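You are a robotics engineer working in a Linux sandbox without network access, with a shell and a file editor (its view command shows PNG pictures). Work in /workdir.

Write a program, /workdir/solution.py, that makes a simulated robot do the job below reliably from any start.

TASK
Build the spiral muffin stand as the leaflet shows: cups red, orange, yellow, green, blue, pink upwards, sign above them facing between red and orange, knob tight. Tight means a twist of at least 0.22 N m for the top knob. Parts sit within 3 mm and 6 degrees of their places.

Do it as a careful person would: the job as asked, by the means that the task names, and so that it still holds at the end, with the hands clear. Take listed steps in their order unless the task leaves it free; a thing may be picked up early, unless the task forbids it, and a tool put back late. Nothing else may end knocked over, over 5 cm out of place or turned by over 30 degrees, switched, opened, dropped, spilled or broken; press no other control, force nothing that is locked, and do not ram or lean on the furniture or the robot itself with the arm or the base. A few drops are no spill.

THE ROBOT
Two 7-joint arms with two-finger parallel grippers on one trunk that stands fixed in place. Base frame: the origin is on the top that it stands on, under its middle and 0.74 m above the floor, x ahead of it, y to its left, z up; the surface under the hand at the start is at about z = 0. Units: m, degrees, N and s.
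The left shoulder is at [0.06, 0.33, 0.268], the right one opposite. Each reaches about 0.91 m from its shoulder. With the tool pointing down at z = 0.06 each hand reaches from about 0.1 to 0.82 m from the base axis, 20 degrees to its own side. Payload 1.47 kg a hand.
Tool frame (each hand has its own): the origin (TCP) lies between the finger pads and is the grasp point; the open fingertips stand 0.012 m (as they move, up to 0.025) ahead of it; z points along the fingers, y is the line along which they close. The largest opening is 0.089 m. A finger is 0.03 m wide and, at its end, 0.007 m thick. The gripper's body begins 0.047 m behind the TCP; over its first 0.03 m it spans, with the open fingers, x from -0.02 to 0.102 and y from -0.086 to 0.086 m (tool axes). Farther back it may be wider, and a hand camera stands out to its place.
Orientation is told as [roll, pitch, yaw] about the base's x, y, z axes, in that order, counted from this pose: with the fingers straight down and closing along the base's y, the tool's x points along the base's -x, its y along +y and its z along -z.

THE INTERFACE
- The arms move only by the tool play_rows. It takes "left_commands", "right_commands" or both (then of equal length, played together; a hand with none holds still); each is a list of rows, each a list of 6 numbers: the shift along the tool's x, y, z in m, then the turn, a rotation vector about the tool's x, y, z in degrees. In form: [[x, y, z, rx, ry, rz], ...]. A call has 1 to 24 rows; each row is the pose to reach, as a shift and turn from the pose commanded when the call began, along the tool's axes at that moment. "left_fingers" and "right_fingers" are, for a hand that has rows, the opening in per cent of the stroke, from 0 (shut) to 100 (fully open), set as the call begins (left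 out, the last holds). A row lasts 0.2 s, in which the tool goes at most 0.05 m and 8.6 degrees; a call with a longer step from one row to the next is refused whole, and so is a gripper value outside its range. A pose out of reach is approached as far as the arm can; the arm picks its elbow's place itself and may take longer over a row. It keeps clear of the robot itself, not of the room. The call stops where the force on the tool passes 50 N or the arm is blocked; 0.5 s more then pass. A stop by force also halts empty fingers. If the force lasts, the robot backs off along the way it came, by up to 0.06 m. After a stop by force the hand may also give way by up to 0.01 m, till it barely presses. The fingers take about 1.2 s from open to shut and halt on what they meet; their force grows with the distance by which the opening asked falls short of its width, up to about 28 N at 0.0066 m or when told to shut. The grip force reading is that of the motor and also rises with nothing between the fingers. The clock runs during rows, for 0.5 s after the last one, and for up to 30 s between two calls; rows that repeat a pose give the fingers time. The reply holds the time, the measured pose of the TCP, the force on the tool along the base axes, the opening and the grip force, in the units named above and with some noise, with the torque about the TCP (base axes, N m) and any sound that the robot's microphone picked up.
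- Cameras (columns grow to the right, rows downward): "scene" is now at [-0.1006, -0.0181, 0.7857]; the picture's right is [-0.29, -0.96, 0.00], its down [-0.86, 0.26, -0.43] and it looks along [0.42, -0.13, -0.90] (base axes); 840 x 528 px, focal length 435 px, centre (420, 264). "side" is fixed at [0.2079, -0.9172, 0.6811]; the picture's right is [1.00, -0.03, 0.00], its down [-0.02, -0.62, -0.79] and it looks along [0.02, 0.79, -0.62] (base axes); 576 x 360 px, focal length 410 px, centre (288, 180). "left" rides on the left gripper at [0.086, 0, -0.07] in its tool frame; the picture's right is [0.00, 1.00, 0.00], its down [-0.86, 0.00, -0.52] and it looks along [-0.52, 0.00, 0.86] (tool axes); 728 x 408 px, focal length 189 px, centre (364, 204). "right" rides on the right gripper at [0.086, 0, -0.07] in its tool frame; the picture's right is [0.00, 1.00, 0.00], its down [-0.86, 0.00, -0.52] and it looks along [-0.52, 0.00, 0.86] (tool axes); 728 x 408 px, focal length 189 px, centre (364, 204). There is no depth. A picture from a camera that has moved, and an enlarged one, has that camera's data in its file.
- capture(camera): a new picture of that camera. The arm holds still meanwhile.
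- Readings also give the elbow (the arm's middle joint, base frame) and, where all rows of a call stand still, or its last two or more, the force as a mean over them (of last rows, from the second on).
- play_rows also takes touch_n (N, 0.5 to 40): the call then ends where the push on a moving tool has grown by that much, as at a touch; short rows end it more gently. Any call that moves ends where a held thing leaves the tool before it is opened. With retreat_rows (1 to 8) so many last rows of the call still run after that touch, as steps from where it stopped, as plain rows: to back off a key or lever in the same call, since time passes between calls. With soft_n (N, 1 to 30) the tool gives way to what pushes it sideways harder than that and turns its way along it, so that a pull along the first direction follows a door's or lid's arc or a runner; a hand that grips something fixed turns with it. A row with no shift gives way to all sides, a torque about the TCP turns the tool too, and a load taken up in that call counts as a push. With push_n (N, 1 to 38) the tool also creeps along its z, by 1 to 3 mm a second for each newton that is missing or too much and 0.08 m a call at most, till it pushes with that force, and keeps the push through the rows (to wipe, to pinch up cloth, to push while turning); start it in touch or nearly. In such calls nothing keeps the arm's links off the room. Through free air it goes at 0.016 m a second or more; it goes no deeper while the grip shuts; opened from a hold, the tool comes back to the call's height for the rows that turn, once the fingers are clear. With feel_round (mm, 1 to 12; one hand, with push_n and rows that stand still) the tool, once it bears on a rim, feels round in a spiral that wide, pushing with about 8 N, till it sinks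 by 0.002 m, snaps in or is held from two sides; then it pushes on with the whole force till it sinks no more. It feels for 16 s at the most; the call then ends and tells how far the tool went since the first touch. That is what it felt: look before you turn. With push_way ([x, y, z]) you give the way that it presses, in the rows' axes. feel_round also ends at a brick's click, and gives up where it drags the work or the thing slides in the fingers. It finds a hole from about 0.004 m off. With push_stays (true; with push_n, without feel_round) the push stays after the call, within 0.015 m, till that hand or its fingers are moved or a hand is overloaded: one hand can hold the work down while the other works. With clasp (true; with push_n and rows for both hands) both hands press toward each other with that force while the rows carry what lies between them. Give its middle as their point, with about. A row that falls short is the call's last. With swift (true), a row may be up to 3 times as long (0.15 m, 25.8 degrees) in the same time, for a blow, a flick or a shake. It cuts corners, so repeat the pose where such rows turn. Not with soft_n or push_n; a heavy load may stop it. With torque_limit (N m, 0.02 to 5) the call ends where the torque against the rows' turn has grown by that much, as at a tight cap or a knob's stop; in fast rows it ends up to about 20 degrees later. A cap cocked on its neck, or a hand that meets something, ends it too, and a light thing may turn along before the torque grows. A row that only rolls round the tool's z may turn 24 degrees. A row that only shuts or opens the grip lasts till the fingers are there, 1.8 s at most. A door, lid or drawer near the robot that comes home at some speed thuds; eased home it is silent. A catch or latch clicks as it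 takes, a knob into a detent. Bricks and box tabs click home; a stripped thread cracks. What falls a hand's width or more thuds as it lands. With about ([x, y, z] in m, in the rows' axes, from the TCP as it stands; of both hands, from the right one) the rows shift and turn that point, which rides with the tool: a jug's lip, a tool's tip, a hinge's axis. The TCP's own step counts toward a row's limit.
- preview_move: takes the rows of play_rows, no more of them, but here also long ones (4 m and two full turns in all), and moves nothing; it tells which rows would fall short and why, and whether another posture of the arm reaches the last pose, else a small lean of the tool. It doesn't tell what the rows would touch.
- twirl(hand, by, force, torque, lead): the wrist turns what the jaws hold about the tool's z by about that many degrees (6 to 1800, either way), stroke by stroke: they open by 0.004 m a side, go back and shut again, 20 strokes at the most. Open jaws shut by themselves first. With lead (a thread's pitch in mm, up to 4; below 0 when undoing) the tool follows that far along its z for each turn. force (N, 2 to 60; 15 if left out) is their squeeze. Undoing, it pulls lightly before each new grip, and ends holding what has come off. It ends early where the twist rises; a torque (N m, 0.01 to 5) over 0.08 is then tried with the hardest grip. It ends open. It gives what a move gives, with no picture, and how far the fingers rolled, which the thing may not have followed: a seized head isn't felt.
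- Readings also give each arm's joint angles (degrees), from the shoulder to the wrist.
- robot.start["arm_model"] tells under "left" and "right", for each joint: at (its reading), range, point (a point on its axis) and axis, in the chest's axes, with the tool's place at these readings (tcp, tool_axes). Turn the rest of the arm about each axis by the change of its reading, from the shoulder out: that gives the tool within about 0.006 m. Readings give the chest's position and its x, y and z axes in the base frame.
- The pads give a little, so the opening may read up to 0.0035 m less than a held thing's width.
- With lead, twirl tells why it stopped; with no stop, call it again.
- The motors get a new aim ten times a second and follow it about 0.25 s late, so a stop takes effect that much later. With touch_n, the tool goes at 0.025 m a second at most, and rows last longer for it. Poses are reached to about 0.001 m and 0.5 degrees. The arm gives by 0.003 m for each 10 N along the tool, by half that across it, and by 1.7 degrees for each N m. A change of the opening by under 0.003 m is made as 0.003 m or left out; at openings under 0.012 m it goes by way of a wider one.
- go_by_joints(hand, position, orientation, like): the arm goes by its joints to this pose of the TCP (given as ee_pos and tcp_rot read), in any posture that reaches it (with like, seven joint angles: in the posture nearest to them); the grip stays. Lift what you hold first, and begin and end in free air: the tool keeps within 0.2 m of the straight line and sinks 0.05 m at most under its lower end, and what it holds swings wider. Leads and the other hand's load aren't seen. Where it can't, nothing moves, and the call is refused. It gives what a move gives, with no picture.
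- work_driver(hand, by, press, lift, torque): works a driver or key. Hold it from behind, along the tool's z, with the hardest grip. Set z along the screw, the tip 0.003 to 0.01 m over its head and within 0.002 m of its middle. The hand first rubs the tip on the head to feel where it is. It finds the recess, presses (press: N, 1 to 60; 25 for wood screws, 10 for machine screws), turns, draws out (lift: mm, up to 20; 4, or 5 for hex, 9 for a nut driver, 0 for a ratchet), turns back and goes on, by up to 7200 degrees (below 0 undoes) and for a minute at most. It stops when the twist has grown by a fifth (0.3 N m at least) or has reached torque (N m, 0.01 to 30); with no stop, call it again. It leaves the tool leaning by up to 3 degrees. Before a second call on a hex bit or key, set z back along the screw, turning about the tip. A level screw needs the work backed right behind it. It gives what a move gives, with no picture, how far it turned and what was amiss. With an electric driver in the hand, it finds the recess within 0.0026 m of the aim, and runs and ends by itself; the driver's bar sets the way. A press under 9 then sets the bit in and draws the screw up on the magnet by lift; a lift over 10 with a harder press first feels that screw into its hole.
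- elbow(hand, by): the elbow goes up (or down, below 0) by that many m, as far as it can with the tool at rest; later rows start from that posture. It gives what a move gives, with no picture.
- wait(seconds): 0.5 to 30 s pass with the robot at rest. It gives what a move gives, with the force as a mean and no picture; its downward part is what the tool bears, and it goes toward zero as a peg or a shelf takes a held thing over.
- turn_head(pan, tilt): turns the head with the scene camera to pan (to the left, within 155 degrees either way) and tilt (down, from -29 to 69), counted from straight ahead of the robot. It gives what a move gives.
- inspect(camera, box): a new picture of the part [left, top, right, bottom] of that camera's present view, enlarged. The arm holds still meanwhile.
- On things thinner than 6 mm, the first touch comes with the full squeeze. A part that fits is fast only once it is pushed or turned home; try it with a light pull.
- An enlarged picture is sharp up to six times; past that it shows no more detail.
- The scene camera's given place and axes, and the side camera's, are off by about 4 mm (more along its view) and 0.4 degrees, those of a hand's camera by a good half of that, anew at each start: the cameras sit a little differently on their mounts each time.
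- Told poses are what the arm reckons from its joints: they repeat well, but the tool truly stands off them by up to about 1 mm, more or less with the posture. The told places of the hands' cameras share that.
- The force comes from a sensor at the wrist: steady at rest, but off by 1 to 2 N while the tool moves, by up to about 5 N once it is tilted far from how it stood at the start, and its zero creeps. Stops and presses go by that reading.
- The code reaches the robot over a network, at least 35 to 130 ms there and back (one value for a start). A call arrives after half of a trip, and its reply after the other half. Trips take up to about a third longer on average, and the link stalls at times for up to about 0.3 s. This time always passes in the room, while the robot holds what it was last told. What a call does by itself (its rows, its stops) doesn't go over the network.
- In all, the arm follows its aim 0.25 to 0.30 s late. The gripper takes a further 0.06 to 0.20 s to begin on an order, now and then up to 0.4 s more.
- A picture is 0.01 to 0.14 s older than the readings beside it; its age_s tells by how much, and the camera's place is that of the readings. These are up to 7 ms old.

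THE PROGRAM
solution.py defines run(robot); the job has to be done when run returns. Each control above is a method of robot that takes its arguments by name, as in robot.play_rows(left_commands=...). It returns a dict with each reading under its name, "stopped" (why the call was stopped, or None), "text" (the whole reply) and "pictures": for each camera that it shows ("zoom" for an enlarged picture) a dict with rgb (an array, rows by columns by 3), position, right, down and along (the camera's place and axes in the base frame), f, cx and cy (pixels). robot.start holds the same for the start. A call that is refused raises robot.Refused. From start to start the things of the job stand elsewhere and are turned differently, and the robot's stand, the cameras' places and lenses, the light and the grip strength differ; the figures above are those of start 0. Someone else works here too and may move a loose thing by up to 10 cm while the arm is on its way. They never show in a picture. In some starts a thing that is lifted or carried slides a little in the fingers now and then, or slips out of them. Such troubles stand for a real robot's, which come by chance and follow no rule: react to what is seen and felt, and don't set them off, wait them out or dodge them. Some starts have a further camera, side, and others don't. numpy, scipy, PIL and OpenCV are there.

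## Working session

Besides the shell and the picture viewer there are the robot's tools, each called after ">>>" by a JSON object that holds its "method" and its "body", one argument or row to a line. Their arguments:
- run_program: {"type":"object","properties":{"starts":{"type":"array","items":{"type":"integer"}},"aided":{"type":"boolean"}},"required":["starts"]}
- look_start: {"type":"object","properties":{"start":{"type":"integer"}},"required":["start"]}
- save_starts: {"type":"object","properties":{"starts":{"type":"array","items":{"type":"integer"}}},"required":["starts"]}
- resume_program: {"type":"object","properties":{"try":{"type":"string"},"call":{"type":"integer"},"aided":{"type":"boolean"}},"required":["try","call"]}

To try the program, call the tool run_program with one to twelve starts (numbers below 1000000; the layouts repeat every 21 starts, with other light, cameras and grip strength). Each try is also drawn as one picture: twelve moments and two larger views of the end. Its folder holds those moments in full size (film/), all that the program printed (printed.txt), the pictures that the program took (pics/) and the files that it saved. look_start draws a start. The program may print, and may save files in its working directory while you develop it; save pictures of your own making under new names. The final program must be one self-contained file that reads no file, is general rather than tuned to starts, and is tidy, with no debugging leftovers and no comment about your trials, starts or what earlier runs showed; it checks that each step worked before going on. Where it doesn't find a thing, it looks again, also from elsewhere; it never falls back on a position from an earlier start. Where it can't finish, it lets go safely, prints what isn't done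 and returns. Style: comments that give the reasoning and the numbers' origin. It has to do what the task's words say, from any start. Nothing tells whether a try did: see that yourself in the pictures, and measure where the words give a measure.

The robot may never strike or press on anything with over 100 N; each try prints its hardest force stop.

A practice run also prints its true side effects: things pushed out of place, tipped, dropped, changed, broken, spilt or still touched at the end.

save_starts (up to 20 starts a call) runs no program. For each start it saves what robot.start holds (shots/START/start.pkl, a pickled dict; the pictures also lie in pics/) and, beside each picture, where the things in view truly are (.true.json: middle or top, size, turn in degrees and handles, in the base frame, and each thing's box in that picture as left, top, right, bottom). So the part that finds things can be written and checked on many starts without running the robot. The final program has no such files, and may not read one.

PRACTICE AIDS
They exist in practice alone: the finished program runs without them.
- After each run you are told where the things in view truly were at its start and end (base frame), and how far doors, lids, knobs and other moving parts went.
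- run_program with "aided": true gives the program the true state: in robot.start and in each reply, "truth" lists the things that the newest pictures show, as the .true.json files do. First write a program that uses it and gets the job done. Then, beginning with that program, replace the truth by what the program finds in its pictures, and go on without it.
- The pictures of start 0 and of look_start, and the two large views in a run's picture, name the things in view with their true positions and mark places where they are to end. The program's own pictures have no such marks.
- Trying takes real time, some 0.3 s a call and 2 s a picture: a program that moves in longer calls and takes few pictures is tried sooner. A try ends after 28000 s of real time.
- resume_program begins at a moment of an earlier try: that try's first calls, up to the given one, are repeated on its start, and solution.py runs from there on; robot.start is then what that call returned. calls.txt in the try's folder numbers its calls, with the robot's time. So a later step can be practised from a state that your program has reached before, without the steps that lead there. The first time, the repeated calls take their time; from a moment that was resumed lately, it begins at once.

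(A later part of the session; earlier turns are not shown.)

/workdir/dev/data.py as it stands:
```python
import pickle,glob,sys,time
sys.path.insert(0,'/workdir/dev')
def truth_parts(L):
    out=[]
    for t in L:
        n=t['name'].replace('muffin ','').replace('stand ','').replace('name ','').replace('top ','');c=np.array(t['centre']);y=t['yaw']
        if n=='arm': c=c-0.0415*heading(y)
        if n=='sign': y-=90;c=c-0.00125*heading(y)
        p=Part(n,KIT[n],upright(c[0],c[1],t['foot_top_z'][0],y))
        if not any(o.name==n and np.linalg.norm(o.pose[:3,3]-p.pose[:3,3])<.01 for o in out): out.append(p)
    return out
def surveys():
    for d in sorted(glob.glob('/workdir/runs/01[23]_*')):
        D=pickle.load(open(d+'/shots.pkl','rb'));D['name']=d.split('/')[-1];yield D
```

```bash
cd /workdir; cat src/g_rig.py src/h_eyes.py
```

```text
# ---------------------------------------------------------------------------------------------
# The robot's controls and readings, in terms of poses.
# ---------------------------------------------------------------------------------------------
EYE = (0.086, 0, -0.07)  # a hand camera's place in its tool frame, from the robot's data
STRAY = 0.025  # the links may lie this far from where they were planned: swings leave them 30 mm


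class Trouble(Exception):
    """A step did not work out; it may be tried again in another way."""


class NoWay(Trouble):
    """The robot would not make a move, or no free way was found for it. Nothing was touched."""


class Rig:
    def __init__(self, robot):
        self.robot, self.state = robot, dict(robot.start)
        chest = np.array(robot.start["chest position"])
        self.arms = {hand: Arm(robot.start["arm_model"][hand], chest) for hand in HANDS}
        pictures = robot.start["pictures"]
        self.mounts = {camera: np.zeros(6) for camera in pictures}  # errors of the told places
        self.drifts = {hand: np.zeros(3) for hand in HANDS}
        self.offsets = {hand: pictures[hand]["position"] - apply(self.tool(hand), EYE) for hand in HANDS}
        self.lenses = {camera: self.view_of(pictures[camera], camera) for camera in (*HANDS, "scene")}
        self.eyes = {hand: inverse(self.tool(hand)) @ self.lenses[hand].told for hand in HANDS}

    def call(self, control, **arguments):
        """Gives the reason why the call was stopped, or None."""
        try:
            self.state.update({"stopped": None, **getattr(self.robot, control)(**arguments)})
        except self.robot.Refused as refusal:
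            raise NoWay(f"{control} was refused: {refusal}") from None
        return self.state["stopped"]

    def tool(self, hand):
        axes = turn("xyz", self.state[hand + "_tcp_rot"]) @ TOOL_DOWN
        return pose_of(self.state[hand + "_ee_pos"] + self.drifts[hand], axes)

    def view_of(self, picture, camera, wood=None):
        """A camera is fast on its hand, yet their told places disagree: by up to 2 mm that stay as they
        are, and are taken off the camera's, and by 0.5 mm that go with the posture, and are added to the tool's."""
        if camera in HANDS:
            picture = {**picture, "position": picture["position"] - self.offsets[camera]}
            self.drifts[camera] += picture["position"] - apply(self.tool(camera), EYE)
        return View(picture, camera, self.mounts[camera], wood)

    def joints(self, hand):
        return np.array(self.state[hand + "_joint angles"])

    def width(self, hand):
        return self.state[hand + "_width"]

    def opening(self, hand):
        return round(self.width(hand), 3)

    def force(self, hand):
        return np.array(self.state[hand + "_wrist_force"])

    def rows(self, hand, target, step):
        """A straight line of rows. They count from the commanded pose; reckoning them from the
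        measured one takes out the arm's steady error."""
        change = change_of(inverse(self.tool(hand)) @ target)
        count = int(np.ceil(max(np.linalg.norm(change[:3]) / step, np.linalg.norm(change[3:]) / 6, 1e-6)))
        return np.linspace(0, change, min(count, 23) + 1)[1:].tolist()

    def glide(self, hand, target, step=0.025, **options):
        """A straight move. The arm follows 0.3 s late, so the last row is given twice."""
        rows = self.rows(hand, target, step)
        return self.call("play_rows", **{hand + "_commands": rows + rows[-1:]}, **options)

    def reaches(self, hand, target):
        self.call("preview_move", **{hand + "_commands": self.rows(hand, target, 0.025)})
        return "fall short" not in self.state["text"]

    def jaws(self, hand, opening):
        share = min(100.0, 100 * opening / STROKE)
        self.call("play_rows", **{hand + "_commands": [[0.0] * 6], hand + "_fingers": share})

    def swing(self, hand, start, goal):
        """Goes straight in joint angles, in pieces so short that the tool's way is nearly straight
        too; a piece that the robot refuses is halved. Tells whether the arm took up the postures
        that were asked."""
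        tools, span = self.arms[hand].frames(np.linspace(start, goal, 3))[:, 7], np.abs(goal - start).max()
        if np.linalg.norm(tools[1, :3, 3] - tools[::2, :3, 3].mean(0)) < 0.04 and span < 75:
            angles = Rotation.from_matrix(tools[2, :3, :3] @ TOOL_DOWN).as_euler("xyz", degrees=True)
            try:
                stop = self.call("go_by_joints", hand=hand, position=tools[2, :3, 3].tolist(),
                                 orientation=angles.tolist(), like=goal.tolist())
            except NoWay:
                trace("   REFUSED swing", hand, start.round(), goal.round())
                if span < 15:
                    return False
            else:
                trace_swing(hand, goal, self.joints(hand))
                if stop:
                    raise Trouble(f"the {hand} arm was stopped on its way: {stop}")
                return self.arms[hand].apart(self.joints(hand), goal) < STRAY
        middle = max((start + share * (goal - start) for share in (0.5, 0.42, 0.58, 0.35, 0.65)),
                     key=lambda joints: min(abs(joints[1]), BENT))
        return self.swing(hand, start, middle) and self.swing(hand, middle, goal)

    def photo(self, camera, points=None, margin=0.0):
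        """A new picture; a hand's can be enlarged till it just shows these points with a margin."""
        lens = self.lenses[camera]
        if points is None:
            self.call("capture", camera=camera)
            return self.view_of(self.state["pictures"][camera], camera, lens.wood)
        local = apply(inverse(self.tool(camera) @ self.eyes[camera]), np.atleast_2d(points))
        # Things look larger towards the edge of a wide picture; detail ends at six times.
        border = margin * lens.f * np.linalg.norm(local, axis=1, keepdims=True) / local[:, 2:] ** 2
        low, high = (lens.pixels(local) - border).min(0), (lens.pixels(local) + border).max(0)
        half = np.clip(max((high - low) / lens.size), 1 / 6, 1) * lens.size / 2
        middle = ((low + high) / 2).clip(half, lens.size - half)
        self.call("inspect", camera=camera, box=np.r_[middle - half, middle + half].round().astype(int).tolist())
        return self.view_of(self.state["pictures"]["zoom"], camera, lens.wood)


# ---------------------------------------------------------------------------------------------
# Getting about and looking: one arm moves at a time, while the other rests out of the way.
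# ---------------------------------------------------------------------------------------------
class Scout:
    def __init__(self, robot):
        self.rig = Rig(robot)
        self.room = Room(self.rig)
        self.stand = []  # the foot, its post, and what has been put on it
        self.todo = list(range(len(STEPS)))
        self.calibrated = set()  # the hands that have measured the stand where it now stands
        self.upset = set()  # the names of parts that may have fallen over
        self.refuted = []  # parts that did not lie as they were seen from afar
        self.wide_views = []
        self.watched = None  # the arms' joint angles at the last look at the stand

    def look(self, camera, points=None, margin=0.0, blockers=()):
        """A picture that knows what the robot and these parts hide."""
        view = self.rig.photo(camera, points, margin)
        balls = [self.room.trunk]
        for hand in HANDS:
            links, own = self.room.body(hand, self.rig.joints(hand))
            balls += [links] if hand == camera else [links, own]
        balls = np.concatenate(balls)
        view.balls = balls[gap_to(view.pose[:3, 3], balls) > 0.02]
        view.blockers = [(part.kind.shape, part.pose) for part in blockers]
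        if camera in HANDS:
            view.tool = self.rig.tool(camera)
            view.blockers.append((hand_shape(self.rig.opening(camera)), view.tool))
        return view

    def move_stand(self, pose):
        change = pose @ inverse(self.stand[0].pose)
        for part in self.stand:
            part.pose = change @ part.pose

    def find_stand(self, view):
        """Looks for the stand within 0.125 m of its place: it may be moved by 0.1 m, and the head's
        camera is good to about 12 mm. The stand scores 0.4 to 0.6. Any long straight edge, such as an
        arm's outline, could pass for the post, so the foot's rim has to be there too."""
        foot, unhindered, view = self.stand[0], copy.copy(view), copy.copy(view)
        unhindered.balls, unhindered.blockers, view.balls = view.balls[:0], [], view.balls + (0, 0, 0, 0, 0, 0.006)
        shape = Group(self.stand, foot.pose)
        here = search(view, shape, [foot.pose], 0.012, 0.002)[0]
        pose = search(unhindered, shape, [foot.pose], 0.125, 0.003)[1]
        there, pose = search(view, shape, [pose], 0.004, 0.002)
        rim = search(view, FOOT.shape, [pose], 0.004, 0.002)[0]
        shown = len(view.edges(shape, pose)[0]) / max(len(unhindered.edges(shape, pose)[0]), 1)
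        trace_watch(view, shape, foot.pose, pose, here, there, shown, rim)
        if there > max(0.33, here + 0.15) and rim > 0.3 and shown > 0.4 and apart(pose, foot.pose) > 0.012:
            self.move_stand(pose)
            self.calibrated.clear()
            raise Trouble("the stand has been moved")

    def watch_stand(self):
        """The stand is the one tall thing that someone may move, so the head looks for it before
        and after each swing of an arm."""
        joints = np.r_[self.rig.joints("left"), self.rig.joints("right")]
        if self.watched is None or np.abs(joints - self.watched).max() > 1:
            self.watched = joints
            self.find_stand(self.look("scene"))

    def travel(self, hand, joints, load=None):
        self.watch_stand()
        self.rest(OTHER[hand])
        self.follow_route(hand, joints, load)
        self.watch_stand()

    def follow_route(self, hand, joints, load=None):
        """Where the robot refuses a swing, or takes up another posture than was asked, the way is
        planned anew from there with a wider berth. At the goal any posture will do."""
        rig, berth, goal = self.rig, 0.01, self.rig.arms[hand].frames(joints)[0, 7]
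        for _ in range(6):
            route = self.room.now().route(hand, rig.joints(hand), joints, rig.opening(hand), load, berth)
            trace("route", hand, None if route is None else route.round().astype(int).tolist())
            if route is not None:
                if all(rig.swing(hand, *ends) for ends in zip(route, route[1:])) or alike(rig.tool(hand), goal, 0.005):
                    return
                berth += 0.005
        raise NoWay(f"the {hand} arm found no free way")

    def rest(self, hand):
        if not alike(self.rig.tool(hand), self.rig.arms[hand].frames(self.room.rests[hand])[0, 7], 0.02):
            self.follow_route(hand, self.room.rests[hand])

    def choose_rests(self, shunned=None):
        """Each arm rests folded upright, swivelled as far as it can from the middle and the stand,
        or with its shoulder as far as it can from the shunned part."""
        self.room.rests = dict(self.room.rests)
        for hand, arm in self.rig.arms.items():
            joints = np.array([(swivel, -20, 0, 55, 0, 145, 0) for swivel in np.arange(-150.0, 151, 15)])
            frames = arm.frames(joints)
            balls = arm.balls(frames)[:, arm.links > 0, :2]
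            off_stand = np.linalg.norm(balls - self.stand[0].pose[:2, 3], axis=2)
            space = np.minimum(off_stand, np.abs(balls[..., 1]) + 0.1).min(1)
            if shunned:
                space = 0.3 * space + np.linalg.norm(balls - shunned.pose[:2, 3], axis=2).min(1)
            clear = np.minimum(self.room.hand_gaps(hand, frames[:, 7], STROKE, None)[0],
                               self.room.link_gaps(hand, joints, STROKE)[0])
            sector = np.cumsum(clear < 0.03)  # it can't swivel past something that is in its way
            space += sector == sector[np.abs(joints[:, 0] - self.rig.joints(hand)[0]).argmin()]
            space += 100 * clear.clip(None, 0.03) - np.abs(joints[:, 0]) / 10000
            self.room.rests[hand] = joints[space.argmax()]

    def place_camera(self, hand, eyes, axes):
        """Brings the hand's camera to whichever of these places, each with its tool axes, is easiest."""
        tools = np.array([pose_of(eye - turned @ EYE, turned) for eye, turned in zip(eyes, axes)])
        costs, entries = self.room.visits(hand, tools, 0.0, self.rig.opening(hand))
        costs += np.abs(entries - self.rig.joints(hand)).sum(1) / 1000
        for best in np.argsort(costs)[:min(3, np.isfinite(costs).sum())]:
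            with contextlib.suppress(NoWay):
                self.travel(hand, entries[best])
                return True
        return False

    def first_look(self):
        """Finds the foot and all that is tall before the arms swing anywhere. The hands start above
        the post's height; they go higher still and tip their cameras towards the far side. While
        something is missing, the head and the hands turn to either side and look again."""
        rig, (pan, tilt), names = self.rig, self.rig.state["head pan, tilt"], ["foot", "red tin", "green tin"]
        for aside in (0, 25, -25):
            for hand in HANDS:
                x, y, z = rig.tool(hand)[:3, 3]
                rig.glide(hand, pose_of((min(x, 0.36), y, max(z, 0.42)), tool_axes(aside, -20)))
            if aside:
                rig.call("turn_head", pan=pan + aside, tilt=tilt)
            self.wide_views += [self.look(camera) for camera in (*HANDS, "scene")]
            found = take_stock(self.wide_views, names)
            if len(found) == len(names):
                break
        if aside:
            rig.call("turn_head", pan=pan, tilt=tilt)
        for foot in (part for part in found if part.kind is FOOT):
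            self.stand = [foot, Part("post", POST, foot.pose)]
        if not self.stand:
            raise Trouble("the foot is not to be seen")
        self.room.parts = found + self.stand[1:]
        self.room.set_clutter(map_clutter(self.wide_views, found))

    def calibrate(self, hand):
        """Looks at the post from three sides, from above and from close by. Only the right mount of
        the camera makes the views agree: the near tip tells its shift, and the far foot its turn."""
        foot, far, near = self.stand[0], [], []
        towards = np.degrees(np.arctan2(*(foot.pose[:2, 3] - self.rig.arms[hand].shoulder[:2])[::-1]))
        # The hand's tilt, the camera's distance and height, and the height and radius of what it shows.
        shots = (far, 0, 0.09, 0.39, 0.17, 0.085), (near, 30, 0.11, 0.34, 0.22, 0.03)
        for side in (-100, 0, 100):
            ways = towards + side + np.array([0, -15, 15, -30, 30, -45, 45])
            for views, tilt, back, up, height, radius in shots:
                axes = [tool_axes(way, tilt) for way in ways]
                if self.place_camera(hand, foot.pose[:3, 3] - back * heading(ways) + up * UP, axes):
                    if not far + near:  # an arm may have hidden it from the head
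                        self.find_stand(self.look(hand))
                    views.append(self.look(hand, foot.pose[:3, 3] + height * UP, radius))
        if len(far) < 2:
            raise Trouble(f"the {hand} camera can't get round the post")
        pose, stand, upper = foot.pose, Group(self.stand, foot.pose), Group(self.stand[1:], foot.pose)
        mount_play = np.array([0.002, 0.002, 0.003, 0.2, 0.2, 0.2])  # as the robot's data tell
        for views, shape, reach in ((far, FOOT.shape, 0.012), (far, stand, 0.003),
                                    (far + near, stand, 0.003), (far + near, stand, 0.0015)):
            pose, change = refine(views, shape, pose, on_table(POST, 0.01, 5), reach, mount_play)
            for view in far + near:
                view.pose = view.pose @ nudge(change)
            if shape is FOOT.shape:  # the round foot does not tell how the post's flats stand
                pose = max((pose @ upright(0, 0, 0, angle) for angle in range(-30, 30, 3)),
                           key=lambda trial: sum(search(view, upper, [trial], 0.003, 0.0007)[0] for view in far + near))
        supports = [support(view, stand, pose) for view in views]
        trace("calibrate", hand, pose, np.array(supports), change_of(inverse(far[0].told) @ far[0].pose))
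        trace_fit("calibrate", views, stand, pose)
        if np.median(supports) < 0.5:
            raise Trouble("the views of the post do not agree")
        self.rig.mounts[hand] = change_of(inverse(far[0].told) @ far[0].pose)
        self.move_stand(pose)
        self.calibrated.add(hand)

    def survey(self, names):
        """Finds the named parts from half a metre up: over both halves of the table, which lie between
        the tins, and from further places for as long as one is missing. It may then have fallen over."""
        tins = [part for part in self.room.parts if part.kind is TIN]
        middle = np.mean([tin.pose[1, 3] for tin in tins]) if len(tins) == 2 else 0.0
        places = [(0.27, 0.22), (0.27, -0.22), (0.1, -0.45), (0.1, 0.45), (0.1, 0.15), (0.1, -0.15),
                  (0.45, -0.2), (0.45, 0.2), (0.3, 0.5), (0.3, -0.5)]
        axes = [tool_axes(yaw, -15) for yaw in (0, 20, -20, 160, 180, 200)]
        views, found, mapping = [], [], len(self.stand) == 2
        for count in range(len(places)):
            # A missing part is likeliest to be near where it was last seen.
            lost = [part.pose[:2, 3] - (0, middle) for part in self.room.parts
                    if part.name in names and part not in self.stand
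                    and all(other.name != part.name or apart(other.pose, part.pose) > 0.02 for other in found)]
            if lost and count >= 2:
                places.sort(key=lambda place: np.linalg.norm(np.subtract(lost, place), axis=1).min())
            x, y = places.pop(0)
            eye = np.array([x, middle + y, 0.52])
            hand = HANDS[int((y if count < 2 else eye[1]) < 0)]
            if hand not in self.calibrated:
                self.calibrate(hand)
            if self.place_camera(hand, [eye] * len(axes), axes):
                views.append(self.look(hand, eye * (1, 1, 0), 0.29, self.stand[1:]))
                if mapping and count < 2:
                    self.wide_views.append(self.look(hand))
            if count:
                found = take_stock(views, names, self.upset, self.refuted)
                if len(found) == len(names):
                    break
        else:
            self.upset |= {name for name in names if names.count(name) > sum(part.name == name for part in found)}
            found = take_stock(views, names, self.upset, self.refuted)
        self.room.parts = tins + self.stand + found
        trace_stock(found, names, views)
        if mapping:
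            self.room.set_clutter(map_clutter(self.wide_views, self.room.parts))
```

```bash
cd /workdir; cat dev/off.py dev/sv.py dev/load.py; cat /tmp/t.py; ls runs/040_start70 | head -50; grep -n "TROUBLE\|PLAN" runs/040_start70/log.txt | cut -c1-220
```

```text
exec(open('/workdir/dev/load.py').read())
def trace(*a): pass
def offline(run,call,cls=None):
    folder='/workdir/runs/'+run;D=pickle.load(open(folder+'/state%03d.pkl'%call,'rb'));J=(cls or Job)(FakeRobot(pickle.load(open(folder+'/start.pkl','rb'))));K={**KIT,'post':POST}
    J.rig.state.update(D['state']);J.rig.mounts=D['mounts'];J.room.rests=D['rests'];J.calibrated=D['calibrated'];J.room.set_clutter(D['heights'])
    J.room.parts=[Part(d[0],K[d[0]] if len(d)<4 or d[3]<0 else FALLEN[K[d[0]]][d[3]],d[1]) for d in D['parts']];J.stand=[p for i,p in sorted((d[2],p) for d,p in zip(D['parts'],J.room.parts) if d[2]>=0)];J.todo=J.todo[len(J.stand)-2:]
    return J
def show(p): return '%s %s cost %.1f part (%.0f %.0f y%.0f) -> (%.0f %.0f %.0f y%.0f l%.0f) tool z %s'%(p.part.name,p.hand,p.cost,*p.part.pose[:2,3]*1000,yaw_of(p.part.pose),*p.target[:3,3]*1000,yaw_of(p.target),lean_of(p.target),p.grasp[:3,2].round(2))
exec(open('/workdir/dev/load.py').read())
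import glob,sys,json
def pic_of(f):
    J=json.load(open(f));J={k:np.array(v) if isinstance(v,list) else v for k,v in J.items()};J['rgb']=cv2.imread(f[:-5]+'.png')[...,::-1].copy();return J
def surveys(run):
    d=glob.glob('/workdir/runs/'+run+'*')[0];S=pickle.load(open(d+'/start.pkl','rb'));W={h:View(S['pictures'][h],h).wood for h in HANDS}
    out=[]
    for f in sorted(glob.glob(d+'/pics/*zoom.json')):
        if json.load(open(f))['position'][2]>0.5:
            P=pic_of(f);own=View(P,'left').wood;h=min(HANDS,key=lambda h:np.abs((W[h]-own)*(1,3,3)).sum())
            v=View(P,h,wood=W[h]);v.file=f;out.append(v)
    return out
import glob as _g
for _f in sorted(_g.glob('/workdir/src/*.py')): exec(compile(open(_f).read(),_f,'exec'))
exec(open('/workdir/dev/data.py').read())
def draw(view,shape,pose,im=None,col=(0,255,0),k=1):
    im=cv2.resize(view.rgb[...,::-1],None,fx=k,fy=k,interpolation=cv2.INTER_CUBIC) if im is None else im
    for u in (view.edges(shape,pose)[1]+.5)*k-.5: cv2.circle(im,(int(round(u[0]*4)),int(round(u[1]*4))),3,col,-1,cv2.LINE_AA,2)
    return im
def tile(ims,c,w=None,out='/tmp/a.png'):
    w=w or ims[0].shape[1];h=int(w*ims[0].shape[0]/ims[0].shape[1]);ims=[cv2.resize(i,(w,h),interpolation=cv2.INTER_AREA) for i in ims]
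    while len(ims)%c: ims.append(ims[0]*0)
    cv2.imwrite(out,np.vstack([np.hstack(ims[i:i+c]) for i in range(0,len(ims),c)]))
class FakeRobot:
    def __init__(s,start): s.start=start
def replay(D):
    """views of a recorded survey, with the robot as blocker"""
    rig=Rig(FakeRobot(D['start']));room=Room(rig);V=[]
    for s in D['shots']:
        rig.state.update(s['state']);v=View(s['pic'],s['cam'],wood=rig.lenses[s['cam']].wood);v.tag=s['tag']
        v.balls=np.concatenate([room.trunk]+[b for h in HANDS for b in room.body(h,rig.joints(h))[:1 if h==s['cam'] else 2]])
        v.balls=v.balls[np.linalg.norm(v.balls[:,:3]-v.pose[:3,3],axis=1)>v.balls[:,5]+0.03]
        if s['cam'] in HANDS: v.blockers=[(hand_shape(rig.opening(s['cam'])),rig.tool(s['cam']))]
        V.append(v)
    return rig,room,V
def load_fit(path):
    D=pickle.load(open(path,'rb'));V=[];K={**KIT,'post':POST}
    sh=lambda n:K[n].shape if isinstance(n,str) else FALLEN[K[n[1]]][n[2]].shape if n[0]=='fallen' else hand_shape(float(n[1][0]))
    for d in D['views']:
        t=d['told'];v=View(dict(rgb=cv2.imdecode(d['rgb'],1),f=d['f'],cx=d['centre'][0]+.5,cy=d['centre'][1]+.5,position=t[:3,3],right=t[:3,0],down=t[:3,1],along=t[:3,2]),d['camera'],wood=d['wood'])
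        v.pose=d['pose'];v.balls=d['balls'];v.blockers=[(sh(n),p) for n,p in d['blockers']];V.append(v)
    G=Group.__new__(Group);G.members=[(sh(n),p) for n,p in D['members']]
    D.update(views=V,shape=G);return D
exec(open('/workdir/dev/sv.py').read())
V=surveys('040_start70')[:14];true=Part('sign',SIGN,upright(.532,.084,0,-50));ims=[]
pal=np.uint8([[40,70,110],[220,230,230],[128,128,128],[0,0,0],[0,220,220],[0,160,160],[0,120,255],[0,0,255],[80,80,255],[200,120,255],[0,160,0],[80,220,80],[255,80,0]])
for v in V:
    if v.shows(true)<.5: continue
    s,p=search(v,SIGN.shape,[true.pose],.008,.001);p=Part('sign',SIGN,refine([v],SIGN.shape,p,on_table(SIGN,.005,10),.004)[0])
    tops=apply(p.pose,probes_of(SIGN)[0])
    print(v.file[-13:],v.camera,v.wood.round(2),'edge %.2f like %.2f paint %.2f'%(s,likeness(v,p),v.painted(paints_of('sign'),tops).mean()),np.median(sample(v.colours,v.project(tops)[None])[0]-v.wood,0).round(2),[(round(a,2),round(yaw_of(b.pose))) for a,b in spot(v,'sign',SIGN) if apart(b.pose,p.pose)<.03])
    u=v.project(p.pose[:3,3]).astype(int).clip(50,v.size-50)
    ims+=[cv2.resize(x[u[1]-50:u[1]+50,u[0]-50:u[0]+50],(300,300),interpolation=0) for x in (v.rgb[...,::-1],pal[v.tints])]
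tile(ims,6)
calls.txt
film
film.png
fit001.jpg
fit001.pkl
fit002.jpg
fit003.jpg
fit004.jpg
fit005.jpg
fit006.jpg
fit007.jpg
fit007.pkl
fit008.jpg
fit008.pkl
fit009.jpg
fit010.jpg
fit011.jpg
fit012.jpg
fit013.jpg
fit014.jpg
fit014.pkl
fit015.jpg
fit015.pkl
fit016.jpg
fit017.jpg
fit018.jpg
fit019.jpg
fit020.jpg
fit021.jpg
fit022.jpg
fit023.jpg
fit024.jpg
fit025.jpg
fit026.jpg
fit026.pkl
fit027.jpg
fit027.pkl
fit028.jpg
fit028.pkl
fit029.jpg
fit029.pkl
fit030.jpg
fit031.jpg
fit031.pkl
fit032.jpg
fit032.pkl
fit033.jpg
fit033.pkl
fit034.jpg
fit034.pkl
44: 165.4 #110 PLAN thick collar left 1.387 <480.6 161.7 0.0 y40.1 l0.0> grasp [-0.5947 -0.1593 -0.788]
77: 260.0 #157 PLAN arm left 3.425 <217.1 345.9 0.0 y-163.9 l0.0> grasp [0.4716 -0.3957 -0.788]
107: 326.5 #203 PLAN arm left 1.647 <278.2 69.4 0.0 y-80.2 l0.0> grasp [-0.5332 0.3078 -0.788]
113: 349.3 #217 TROUBLE the arm slipped out of the fingers
125: 392.1 #243 PLAN arm left 1.623 <151.8 55.9 0.0 y-55.3 l0.0> grasp [-0.5332 -0.3078 -0.788]
152: 472.0 #289 PLAN arm left 1.781 <103.6 165.8 0.0 y77.8 l0.0> grasp [0.3957 0.4716 -0.788]
181: 532.6 #333 PLAN arm left 2.141 <175.7 423.9 0.0 y174.5 l0.0> grasp [0.6157 0 -0.788]
209: 593.6 #377 PLAN arm left 1.898 <419.6 289.7 0.0 y-58.4 l0.0> grasp [0.4716 -0.3957 -0.788]
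239: 664.6 #426 TROUBLE no hand can take the arm to its place
246: 683.8 #440 TROUBLE no hand can take the arm to its place
253: 711.8 #456 TROUBLE no hand can take the arm to its place
260: 742.9 #472 TROUBLE no hand can take the arm to its place
270: 794.1 #496 TROUBLE no hand can take the arm to its place
277: 824.2 #509 TROUBLE no hand can take the arm to its place
285: 853.4 #525 TROUBLE no hand can take the arm to its place
292: 886.6 #541 TROUBLE no hand can take the arm to its place
```

```bash
cd /workdir; cat dev/hooks.py; awk '$1+0>900' runs/040_start48/log.txt | head -5; grep -n "green cup" runs/040_start48/log.txt | cut -c1-220
```

```text
import pickle, time, traceback
_LOG = open("log.txt", "w"); _S = {"rig": None, "truth": {}, "n": 0, "t0": time.time()}
def _fmt(a):
    if isinstance(a, np.ndarray):
        if a.shape == (4, 4): return "<%.1f %.1f %.1f y%.1f l%.1f>" % (*a[:3, 3] * 1000, yaw_of(a), lean_of(a))
        if a.shape == (6,): return "[%.2f %.2f %.2f mm %.2f %.2f %.2f]" % (*a[:3] * 1000, *a[3:])
        return "[" + " ".join("%.4g" % x for x in a.ravel().round(4)) + "]"
    return "%.4g" % a if isinstance(a, (float, np.floating)) else str(a)
def trace(*a):
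    r = _S["rig"]; _LOG.write("%6.1f #%d %s\n" % (r.state["time"] if r else 0, _S.get("calls", 0), " ".join(map(_fmt, a)))); _LOG.flush()
def trace_fit(tag, views, shape, pose):
    for v in views:
        im = v.rgb[..., ::-1].copy()
        for u in v.edges(shape, pose)[1]: cv2.circle(im, (int(round(u[0] * 4)), int(round(u[1] * 4))), 4, (0, 255, 0), -1, cv2.LINE_AA, 2)
        _S["n"] += 1; cv2.putText(im, "%d %s" % (_S["n"], tag), (3, 16), 0, .6, (0, 255, 255), 2); cv2.imwrite("fit%03d.jpg" % _S["n"], im, [1, 88])
    keep = [dict(rgb=cv2.imencode(".png", v.rgb)[1], f=v.f, centre=v.centre, told=v.told, pose=v.pose, wood=v.wood, camera=v.camera, balls=v.balls,
                 blockers=[(_name_of(s), p) for s, p in v.blockers]) for v in views]
    members = [(_name_of(s), p) for s, p in getattr(shape, "members", [(shape, np.eye(4))])]
    pickle.dump(dict(tag=tag, views=keep, members=members, pose=pose, truth=_S["rig"].state.get("truth")), open("fit%03d.pkl" % _S["n"], "wb"))
def _name_of(shape):
    for n, k in {**KIT, "post": POST}.items():
        if k.shape is shape: return n
        for i, f in enumerate(FALLEN.get(k, ())):
            if f.shape is shape: return ("fallen", n, i)
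    return ("hand", [o for o in np.arange(0, 91) / 1000 if _S["hands"].get(round(o, 3)) is shape])
_S["hands"] = {}
_hand_shape = hand_shape
def hand_shape(o):
    _S["hands"][round(o, 3)] = _hand_shape(o); return _hand_shape(o)
def trace_stock(found, names, views):
    miss = list(names); [miss.remove(p.name) for p in found]; E = []
    for p in found:
        c = [t for t in _S["truth"].values() if p.name in t["name"]]
        if c: E.append(min(np.linalg.norm(np.array(t["centre"][:2]) - apply(p.pose, (0.0415 if p.name == "arm" else 0, 0, 0))[:2]) for t in c) * 1000)
    trace("stock", len(views), "views; missing", miss, "errors", np.round(E, 1), "fallen", [(p.name, FALLEN[KIT[p.name]].index(p.kind), _fmt(p.pose)) for p in found if p.kind.fallen])
    for v in views:
        im = v.rgb[..., ::-1].copy()
        for p in found:
            for u in v.edges(p.kind.shape, p.pose)[1][::3]: cv2.circle(im, (int(round(u[0] * 4)), int(round(u[1] * 4))), 2, (0, 255, 0), -1, cv2.LINE_AA, 2)
        _S["n"] += 1; cv2.putText(im, "%d stock" % _S["n"], (3, 16), 0, .6, (0, 255, 255), 2); cv2.imwrite("fit%03d.jpg" % _S["n"], im, [1, 88])
_call = Rig.call
def _logged_call(self, control, **arguments):
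    _S["rig"] = self; _S["calls"] = _S.get("calls", 0) + 1
    stop = _call(self, control, **arguments)
    if control in ("capture", "inspect"):
        for t in self.state.get("truth") or []: _S["truth"][(t["name"], tuple(np.round(t["centre"], 2)))] = t
    if stop and "as much as was asked" not in stop: trace("   STOP", control, stop)
    if "sound" in self.state and self.state["sound"]: trace("   SOUND", self.state.pop("sound"))
    return stop
Rig.call = _logged_call
_run = run
def run(robot):
    try: _run(robot)
    except Exception: trace(traceback.format_exc()); print("EXC", traceback.format_exc()[-300:])
    trace("END real %.0f s" % (time.time() - _S["t0"]))
def truth_error(part, pose):
    L = [t for t in _S["rig"].state.get("truth") or [] if part.name.split()[0] in t["name"] and part.name.split()[-1] in t["name"]]
    if not L or part.kind.fallen: return ""
    k = part.kind; P = k.shape.points; c = apply(pose, (0.0415 if k is ARM else 0.00125 if k is SIGN else 0, 0, P[:, 2].max() / 2))
    t = min(L, key=lambda t: np.linalg.norm(t["centre"] - c)); d = (np.array(t["centre"]) - c) * 1000
    return "TRUE(%.1f %.1f %.1f y%.1f)" % (*d, wrap(t["yaw"] - 90 * (k is SIGN) - yaw_of(pose), k.period) if k.period else 0)
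def trace_swing(hand, goal, actual):
    if np.abs(goal - actual).max() > 4: trace("   swing off", hand, goal.round(), actual.round())
def trace_watch(view, shape, old, pose, here, there, shown, rim):
    _S.setdefault("watch", []).append((here, there))
    if there > here + 0.05 or here < 0.3 or view.camera != "scene":
        trace("   watch", view.camera, here, there, shown, rim, (pose - old)[:2, 3]); trace_fit("watch", [view], shape, pose)
_run2 = run
def run(robot):
    _run2(robot); W = np.array(_S.get("watch", [(0, 0)])); trace("watch here min/med", W[:, 0].min(), np.median(W[:, 0]), "gain max", (W[:, 1] - W[:, 0]).max())
_next_move = Planner.next_move
def _saved_move(self):
    r = self.rig
    pickle.dump(dict(parts=[(p.name, p.pose, self.stand.index(p) if p in self.stand else -1, FALLEN[KIT[p.name]].index(p.kind) if p.kind.fallen else -1) for p in self.room.parts], upset=self.upset, mounts=r.mounts, rests=self.room.rests, 
                     heights=self.room.heights, state={k: v for k, v in r.state.items() if k != "pictures"}, calibrated=self.calibrated), open("state%03d.pkl" % _S["calls"], "wb"))
    if not _S.get("saved"): _S["saved"] = 1; pickle.dump(dict(r.robot.start), open("start.pkl", "wb"))
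    return _next_move(self)
Planner.next_move = _saved_move
def restore(robot, folder, call, cls=None):
    class Wrapped:
        start = pickle.load(open(folder + "/start.pkl", "rb"))
        def __getattr__(s, k): return getattr(robot, k)
    D = pickle.load(open(folder + "/state%03d.pkl" % call, "rb")); J = (cls or Job)(Wrapped()); K = {**KIT, "post": POST}
    J.rig.state.update(D["state"]); J.rig.mounts = D["mounts"]; J.room.rests = D["rests"]; J.calibrated = D["calibrated"]; J.room.set_clutter(D["heights"])
    J.upset = D.get("upset", set()); J.room.parts = [Part(d[0], K[d[0]] if len(d) < 4 or d[3] < 0 else FALLEN[K[d[0]]][d[3]], d[1]) for d in D["parts"]]; J.stand = [p for i, p in sorted((d[2], p) for d, p in zip(D["parts"], J.room.parts) if d[2] >= 0)]; J.todo = J.todo[len(J.stand) - 2:]
    return J
 911.2 #638 route right [[22, -56, 16, 127, 10, 94, 15], [-90, -20, 0, 55, 0, 145, 0]]
 916.8 #641 route left [[1, -20, 0, 55, 0, 145, 0], [31, 31, 21, 99, 1, 68, 35]]
 918.1 #642    swing off left [8 -8 5 66 0 126 9] [3 -8 9 66 1 126 8]
 921.7 #647 locate green cup <360.8 -80.3 -0.1 y45.0 l0.0> 1 needed 0.45 moved [-1.02 -1.08 -0.11 mm 0.00 0.00 0.00] 
 925.1 #649 locate green cup <360.4 -80.1 -0.3 y45.0 l0.0> 0.9632 needed 0.45 moved [-0.16 0.42 -0.16 mm 0.00 0.00 0.00] 
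319: 804.1 #569 PLAN green cup left 1.859 <181.8 391.2 0.0 y0.0 l0.0> grasp [-0.5947 0.1593 -0.788]
321: 811.7 #575 locate green cup <180.2 391.2 -0.3 y60.0 l0.0> 0.9412 needed 0.45 moved [-0.82 1.30 -0.33 mm 0.00 0.00 0.00] 
322: 814.1 #577 locate green cup <179.9 391.2 -0.2 y60.0 l0.0> 0.8991 needed 0.45 moved [-0.17 0.29 0.17 mm 0.00 0.00 0.00] 
325: 828.8 #586 in hand green cup [-0.07 0.08 -0.11 mm 0.01 0.50 -0.00] 0.9563 0.056 
326: 831.7 #588 in hand green cup [-0.20 -0.34 -0.17 mm -0.01 0.18 -0.00] 0.9159 0.056 
327: 831.7 #588 line up green cup [2.42 -0.39 0.82 mm 0.00 0.00 0.12] 0.831 0.8252
335: 862.7 #611 TROUBLE the green cup does not go onto its peg
347: 897.7 #637 PLAN green cup left 1.285 <360.8 -78.8 0.0 y0.0 l0.0> grasp [-0.171 0.2962 -0.9397]
351: 921.7 #647 locate green cup <360.8 -80.3 -0.1 y45.0 l0.0> 1 needed 0.45 moved [-1.02 -1.08 -0.11 mm 0.00 0.00 0.00] 
352: 925.1 #649 locate green cup <360.4 -80.1 -0.3 y45.0 l0.0> 0.9632 needed 0.45 moved [-0.16 0.42 -0.16 mm 0.00 0.00 0.00] 
356: 939.3 #658 in hand green cup [-0.17 0.03 -0.31 mm 0.01 0.21 0.00] 0.8963 0.0556 
357: 942.1 #660 in hand green cup [-0.15 -0.07 -0.11 mm 0.01 0.11 0.00] 0.887 0.0556 
358: 942.1 #660 line up green cup [0.59 -0.38 0.29 mm 0.00 0.00 0.15] 0.9114 0.8709
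370: 970.1 #683 seat green cup [-0.17 0.84 -1.38 mm 0.24 1.01 0.00] 0.9226 
417:1081.3 #771 cup green cup [-0.04 1.83 -1.74 mm 0.00 0.00 0.00] 0.9667 0.9915
494:1398.8 #907 cup green cup [-0.08 1.24 0.21 mm 0.00 0.00 0.00] 0.9667 1
```

```bash
cd /workdir; sed -n 290,375p runs/040_start48/log.txt | cut -c1-220; cat dev/fits.py; ls runs/040_start48/*.pkl | tr '\n' ' '
```

```text
 728.5 #517 cup orange cup [-1.64 -0.08 -0.93 mm 0.00 0.00 0.00] 1 0.9872
 728.5 #517 route left [[23, -41, 3, 130, 17, 93, -94], [-10, -68, -3, 131, 5, 104, -30]]
 731.4 #520 route left [[-9, -68, -3, 131, 5, 104, -29], [0, -20, 0, 55, 0, 145, 0]]
 735.0 #522 route right [[-86, -20, -2, 55, -1, 145, 1], [22, -56, 17, 127, 10, 93, 15]]
 739.8 #527 stock 2 views; missing [] errors [] fallen []
 739.8 #527 spiral 0 [0.4, 0.6, 0.8, 0.4, 0.4]
 739.8 #527 PLAN yellow cup left 1.261 <351.7 -183.1 0.0 y0.0 l0.0> grasp [0 0 -1]
 749.5 #528 route right [[22, -56, 17, 127, 10, 93, 15], [-90, -20, 0, 55, 0, 145, 0]]
 754.8 #531 route left [[0, -20, 0, 55, 0, 145, 0], [53, 32, 9, 97, -6, 51, 64]]
 758.2 #533    swing off left [26 6 5 76 -3 98 32] [20 6 12 76 -4 98 32]
 761.6 #538 locate yellow cup <352.9 -186.3 -0.0 y-15.0 l0.0> 0.9896 needed 0.45 moved [1.94 -2.79 -0.03 mm 0.00 0.00 0.00] 
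 763.9 #540 locate yellow cup <352.9 -186.7 -0.2 y-15.0 l0.0> 0.9386 needed 0.45 moved [0.15 -0.28 -0.20 mm 0.00 0.00 0.00] 
 769.0 #542 gripped 0.0576 27.5 [0.4 0.6 0.2] off [0.04 -0.14 -0.50 mm -0.00 -0.10 -0.20]
 771.2 #543 route left [[52, 33, 10, 96, -7, 52, 65], [31, -26, 10, 124, 4, 82, 49]]
 779.6 #549 in hand yellow cup [0.06 -0.23 -0.10 mm -0.01 0.07 -0.00] 0.898 0.0576 
 782.6 #551 in hand yellow cup [0.04 0.03 0.00 mm -0.01 0.02 0.00] 0.878 0.0576 
 782.6 #551 line up yellow cup [0.87 0.07 -0.21 mm 0.00 0.00 -0.07] 0.8632 0.7267
 788.2 #555   run 0.1009 [0 0.3 -0.2] [-0.11 -0.02 0] 
 789.3 #556   feel 0.1001 [0 0.3 -0.2] [-0.11 -0.03 0]
 790.3 #557   feel 0.09973 [-0.4 0.2 0.1] [-0.11 0.05 0.02]
 791.3 #558   feel 0.09873 [0.2 -0.2 -0.2] [-0.05 0.02 0.01]
 792.4 #559   feel 0.09793 [-0.1 -0.1 0] [-0.05 -0.03 0]
 793.4 #560   feel 0.09703 [-0.4 -0.4 0.7] [0 0 0]
 794.4 #561   feel 0.09703 [-0.2 -0.5 0.2] [0.02 0.03 0]
 795.5 #562   feel 0.09653 [-0.3 0 2] [-0.03 0.08 0]
 796.5 #563   feel 0.09643 [0 -0.2 2.2] [-0.02 0.1 0]
 797.5 #564   feel 0.09643 [0.1 0 1.8] [-0.05 0.06 0]
 798.6 #565   feel 0.09623 [0.1 -0.1 2.5] [-0.02 0.08 0]
 801.4 #568 seat yellow cup [-0.43 0.00 -0.97 mm 0.34 0.72 -0.00] 0.9175 
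 804.1 #569 PLAN green cup left 1.859 <181.8 391.2 0.0 y0.0 l0.0> grasp [-0.5947 0.1593 -0.788]
 808.2 #570 route left [[32, -25, 8, 124, 4, 81, 50], [11, -25, -49, 160, -9, 74, 21]]
 811.7 #575 locate green cup <180.2 391.2 -0.3 y60.0 l0.0> 0.9412 needed 0.45 moved [-0.82 1.30 -0.33 mm 0.00 0.00 0.00] 
 814.1 #577 locate green cup <179.9 391.2 -0.2 y60.0 l0.0> 0.8991 needed 0.45 moved [-0.17 0.29 0.17 mm 0.00 0.00 0.00] 
 819.0 #579 gripped 0.056 27.8 [-0.3 0.6 0.8] off [0.17 -0.26 -0.37 mm -0.28 -0.30 0.16]
 820.5 #580 route left [[8, -23, -47, 160, -8, 74, 19], [1, -25, 6, 126, 30, 106, 47]]
 828.8 #586 in hand green cup [-0.07 0.08 -0.11 mm 0.01 0.50 -0.00] 0.9563 0.056 
 831.7 #588 in hand green cup [-0.20 -0.34 -0.17 mm -0.01 0.18 -0.00] 0.9159 0.056 
 831.7 #588 line up green cup [2.42 -0.39 0.82 mm 0.00 0.00 0.12] 0.831 0.8252
 837.4 #592   run 0.1311 [0.5 0.1 1.2] [-0.09 0.07 0.03] touch
 841.4 #595   run 0.1311 [0.7 0.5 1] [-0.08 0.04 0.05] touch
 845.4 #598   run 0.1311 [0.1 0.2 0.9] [-0.07 -0.01 0.06] touch
 849.4 #601   run 0.1312 [0.6 0.4 0.9] [-0.09 0.01 0.06] touch
 853.5 #604   run 0.131 [0.3 0.5 1.7] [-0.07 -0.04 0.08] touch
 857.6 #607   run 0.1314 [0.2 0.1 0.8] [-0.04 -0.04 0.05] touch
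 861.6 #610   run 0.1312 [0.4 0 1.3] [-0.04 -0.02 0.05] touch
 862.7 #611 TROUBLE the green cup does not go onto its peg
 870.1 #613 route left [[1, -23, 5, 125, 30, 106, 47], [33, 47, 17, 76, 8, 92, 31]]
 878.9 #619   run -0.0001223 [0 -0.1 0.5] [-0.06 0.1 0.07] touch
 881.5 #621 route left [[33, 46, 18, 76, 8, 92, 32], [31, -42, 31, 125, 5, 92, 85]]
 885.1 #625 cup red cup [-1.49 -1.17 0.03 mm 0.00 0.00 0.00] 1 1
 885.1 #626 cup orange cup [-1.49 -0.48 -0.70 mm 0.00 0.00 0.00] 1 0.983
 885.1 #627 cup yellow cup [-0.88 -0.29 -1.01 mm 0.00 0.00 0.00] 0.9556 0.9915
 885.1 #627 route left [[30, -43, 31, 125, 6, 92, 85], [8, -67, 5, 131, -3, 104, 30]]
 888.2 #630 route left [[8, -67, 6, 131, -2, 104, 29], [0, -20, 0, 55, 0, 145, 0]]
 892.0 #632 route right [[-86, -20, -2, 55, -1, 145, 2], [22, -56, 17, 127, 10, 93, 15]]
 897.7 #637 stock 2 views; missing [] errors [] fallen []
 897.7 #637 spiral 0 [0.6, 0.8, 0.4, 0.4]
 897.7 #637 PLAN green cup left 1.285 <360.8 -78.8 0.0 y0.0 l0.0> grasp [-0.171 0.2962 -0.9397]
 911.2 #638 route right [[22, -56, 16, 127, 10, 94, 15], [-90, -20, 0, 55, 0, 145, 0]]
 916.8 #641 route left [[1, -20, 0, 55, 0, 145, 0], [31, 31, 21, 99, 1, 68, 35]]
 918.1 #642    swing off left [8 -8 5 66 0 126 9] [3 -8 9 66 1 126 8]
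 921.7 #647 locate green cup <360.8 -80.3 -0.1 y45.0 l0.0> 1 needed 0.45 moved [-1.02 -1.08 -0.11 mm 0.00 0.00 0.00] 
 925.1 #649 locate green cup <360.4 -80.1 -0.3 y45.0 l0.0> 0.9632 needed 0.45 moved [-0.16 0.42 -0.16 mm 0.00 0.00 0.00] 
 930.3 #651 gripped 0.0556 27.1 [0 0.5 0.1] off [-0.07 -0.30 0.35 mm 0.07 0.00 0.19]
 931.7 #652 route left [[33, 31, 19, 99, 2, 68, 34], [27, -24, 1, 121, 8, 102, 24]]
 933.0 #653    swing off left [30 8 12 108 5 82 30] [26 8 17 108 4 82 31]
 939.3 #658 in hand green cup [-0.17 0.03 -0.31 mm 0.01 0.21 0.00] 0.8963 0.0556 
 942.1 #660 in hand green cup [-0.15 -0.07 -0.11 mm 0.01 0.11 0.00] 0.887 0.0556 
 942.1 #660 line up green cup [0.59 -0.38 0.29 mm 0.00 0.00 0.15] 0.9114 0.8709
 947.8 #664   run 0.1309 [0 0.2 1.8] [-0.13 0.08 0.05] touch
 951.9 #667   run 0.1309 [-0.1 0.1 1.4] [-0.11 0.05 0.05] touch
 955.9 #670   run 0.1308 [-0.3 0.2 1.2] [-0.13 0.02 0.05] touch
 960.0 #673   run 0.127 [-0.3 -0.6 0.3] [-0.08 0.02 0.03] 
 961.1 #674   feel 0.1259 [0.1 -0.6 0.2] [-0.06 0.06 0.03]
 962.1 #675   feel 0.126 [0 -0.5 -0.1] [-0.07 0.07 0.03]
 963.1 #676   feel 0.1249 [-0.3 -0.1 0] [-0.11 0.02 0.04]
 964.2 #677   feel 0.1237 [0 0 -0.1] [-0.11 0.05 0.05]
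 965.2 #678   feel 0.1238 [0.2 -0.1 0.1] [-0.1 0.07 0.05]
 966.2 #679   feel 0.1227 [-0.1 -0.2 0.2] [-0.11 0.05 0.05]
 967.3 #680   feel 0.1222 [0 -0.3 1.8] [-0.11 0.09 0.04]
 970.1 #683 seat green cup [-0.17 0.84 -1.38 mm 0.24 1.01 0.00] 0.9226 
 972.6 #684 PLAN blue cup left 1.722 <221.8 -179.9 0.0 y0.0 l0.0> grasp [0.2962 -0.171 -0.9397]
 976.5 #686 route left [[24, -24, 4, 120, 9, 102, 22], [38, 32, 32, 103, 3, 57, -115]]
 982.2 #692 locate blue cup <220.7 -182.8 -0.2 y-150.0 l0.0> 1 needed 0.45 moved [2.35 2.06 -0.20 mm 0.00 0.00 0.00] 
 984.6 #694 locate blue cup <220.7 -182.7 -0.4 y-150.0 l0.0> 1 needed 0.45 moved [-0.01 -0.13 -0.16 mm 0.00 0.00 0.00] 
 989.8 #696 gripped 0.056 28 [0.3 0.5 -0.2] off [-0.09 -0.13 -0.19 mm 0.03 0.00 -0.09]
import sys,glob,cv2,numpy as np
d=sys.argv[1];d=d if '/' in d else sorted(glob.glob(f'/workdir/runs/{d}*'))[-1]
F=sorted(glob.glob(d+'/fit*.jpg'))
if len(sys.argv)>2: F=[f for f in F if int(f[-7:-4]) in eval(sys.argv[2])]
c=2 if len(F)<=4 else 3 if len(F)<=12 else 4 if len(F)<=24 else 6
w=min(728,1820//c);h=w*408//728
ims=[cv2.resize(cv2.imread(f),(w,h),interpolation=cv2.INTER_AREA) for f in F]
while len(ims)%c: ims.append(ims[0]*0)
cv2.imwrite('/tmp/a.png',np.vstack([np.hstack(ims[i:i+c]) for i in range(0,len(ims),c)]))
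runs/040_start48/fit001.pkl runs/040_start48/fit007.pkl runs/040_start48/fit008.pkl runs/040_start48/fit014.pkl runs/040_start48/fit017.pkl runs/040_start48/fit018.pkl runs/040_start48/fit019.pkl runs/040_start48/fit020.pkl runs/040_start48/fit021.pkl runs/040_start48/fit023.pkl runs/040_start48/fit024.pkl runs/040_start48/fit025.pkl runs/040_start48/fit026.pkl runs/040_start48/fit027.pkl runs/040_start48/fit028.pkl runs/040_start48/fit030.pkl runs/040_start48/fit031.pkl runs/040_start48/fit032.pkl runs/040_start48/fit033.pkl runs/040_start48/fit034.pkl runs/040_start48/fit035.pkl runs/040_start48/fit037.pkl runs/040_start48/fit038.pkl runs/040_start48/fit039.pkl runs/040_start48/fit040.pkl runs/040_start48/fit041.pkl runs/040_start48/fit042.pkl runs/040_start48/fit044.pkl runs/040_start48/fit045.pkl runs/040_start48/fit046.pkl runs/040_start48/fit047.pkl runs/040_start48/fit048.pkl runs/040_start48/fit049.pkl runs/040_start48/fit051.pkl runs/040_start48/fit052.pkl runs/040_start48/fit053.pkl runs/040_start48/fit054.pkl runs/040_start48/fit055.pkl runs/040_start48/fit056.pkl runs/040_start48/fit058.pkl runs/040_start48/fit059.pkl runs/040_start48/fit060.pkl runs/040_start48/fit061.pkl runs/040_start48/fit062.pkl runs/040_start48/fit063.pkl runs/040_start48/fit065.pkl runs/040_start48/fit066.pkl runs/040_start48/fit067.pkl runs/040_start48/fit068.pkl runs/040_start48/fit069.pkl runs/040_start48/fit070.pkl runs/040_start48/fit072.pkl runs/040_start48/fit073.pkl runs/040_start48/fit074.pkl runs/040_start48/fit075.pkl runs/040_start48/fit076.pkl runs/040_start48/fit077.pkl runs/040_start48/fit079.pkl runs/040_start48/fit080.pkl runs/040_start48/fit081.pkl runs/040_start48/fit082.pkl runs/040_start48/fit083.pkl runs/040_start48/fit084.pkl runs/040_start48/fit087.pkl runs/040_start48/fit088.pkl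 runs/040_start48/fit089.pkl runs/040_start48/fit090.pkl runs/040_start48/fit092.pkl runs/040_start48/fit093.pkl runs/040_start48/fit094.pkl runs/040_start48/fit095.pkl runs/040_start48/fit096.pkl runs/040_start48/fit097.pkl runs/040_start48/fit099.pkl runs/040_start48/fit100.pkl runs/040_start48/fit101.pkl runs/040_start48/fit102.pkl runs/040_start48/fit105.pkl runs/040_start48/fit106.pkl runs/040_start48/fit107.pkl runs/040_start48/fit108.pkl runs/040_start48/fit110.pkl runs/040_start48/fit111.pkl runs/040_start48/fit112.pkl runs/040_start48/fit113.pkl runs/040_start48/fit114.pkl runs/040_start48/fit115.pkl runs/040_start48/fit117.pkl runs/040_start48/fit118.pkl runs/040_start48/fit119.pkl runs/040_start48/fit120.pkl runs/040_start48/fit121.pkl runs/040_start48/fit122.pkl runs/040_start48/fit124.pkl runs/040_start48/fit125.pkl runs/040_start48/fit126.pkl runs/040_start48/fit127.pkl runs/040_start48/fit128.pkl runs/040_start48/fit129.pkl runs/040_start48/fit130.pkl runs/040_start48/fit131.pkl runs/040_start48/fit132.pkl runs/040_start48/fit133.pkl runs/040_start48/fit134.pkl runs/040_start48/fit135.pkl runs/040_start48/fit137.pkl runs/040_start48/fit138.pkl runs/040_start48/fit139.pkl runs/040_start48/fit140.pkl runs/040_start48/fit141.pkl runs/040_start48/fit142.pkl runs/040_start48/fit144.pkl runs/040_start48/fit145.pkl runs/040_start48/fit146.pkl runs/040_start48/fit147.pkl runs/040_start48/fit148.pkl runs/040_start48/fit149.pkl runs/040_start48/fit150.pkl runs/040_start48/fit152.pkl runs/040_start48/fit153.pkl runs/040_start48/fit154.pkl runs/040_start48/fit155.pkl runs/040_start48/fit156.pkl runs/040_start48/fit157.pkl runs/040_start48/fit158.pkl runs/040_start48/fit159.pkl runs/040_start48/start.pkl runs/040_start48/state070.pkl runs/040_start48/state123.pkl runs/040_start48/state171.pkl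 runs/040_start48/state222.pkl runs/040_start48/state266.pkl runs/040_start48/state312.pkl runs/040_start48/state360.pkl runs/040_start48/state412.pkl runs/040_start48/state447.pkl runs/040_start48/state491.pkl runs/040_start48/state527.pkl runs/040_start48/state569.pkl runs/040_start48/state637.pkl runs/040_start48/state684.pkl runs/040_start48/state725.pkl runs/040_start48/state773.pkl runs/040_start48/state815.pkl runs/040_start48/state853.pkl 
```

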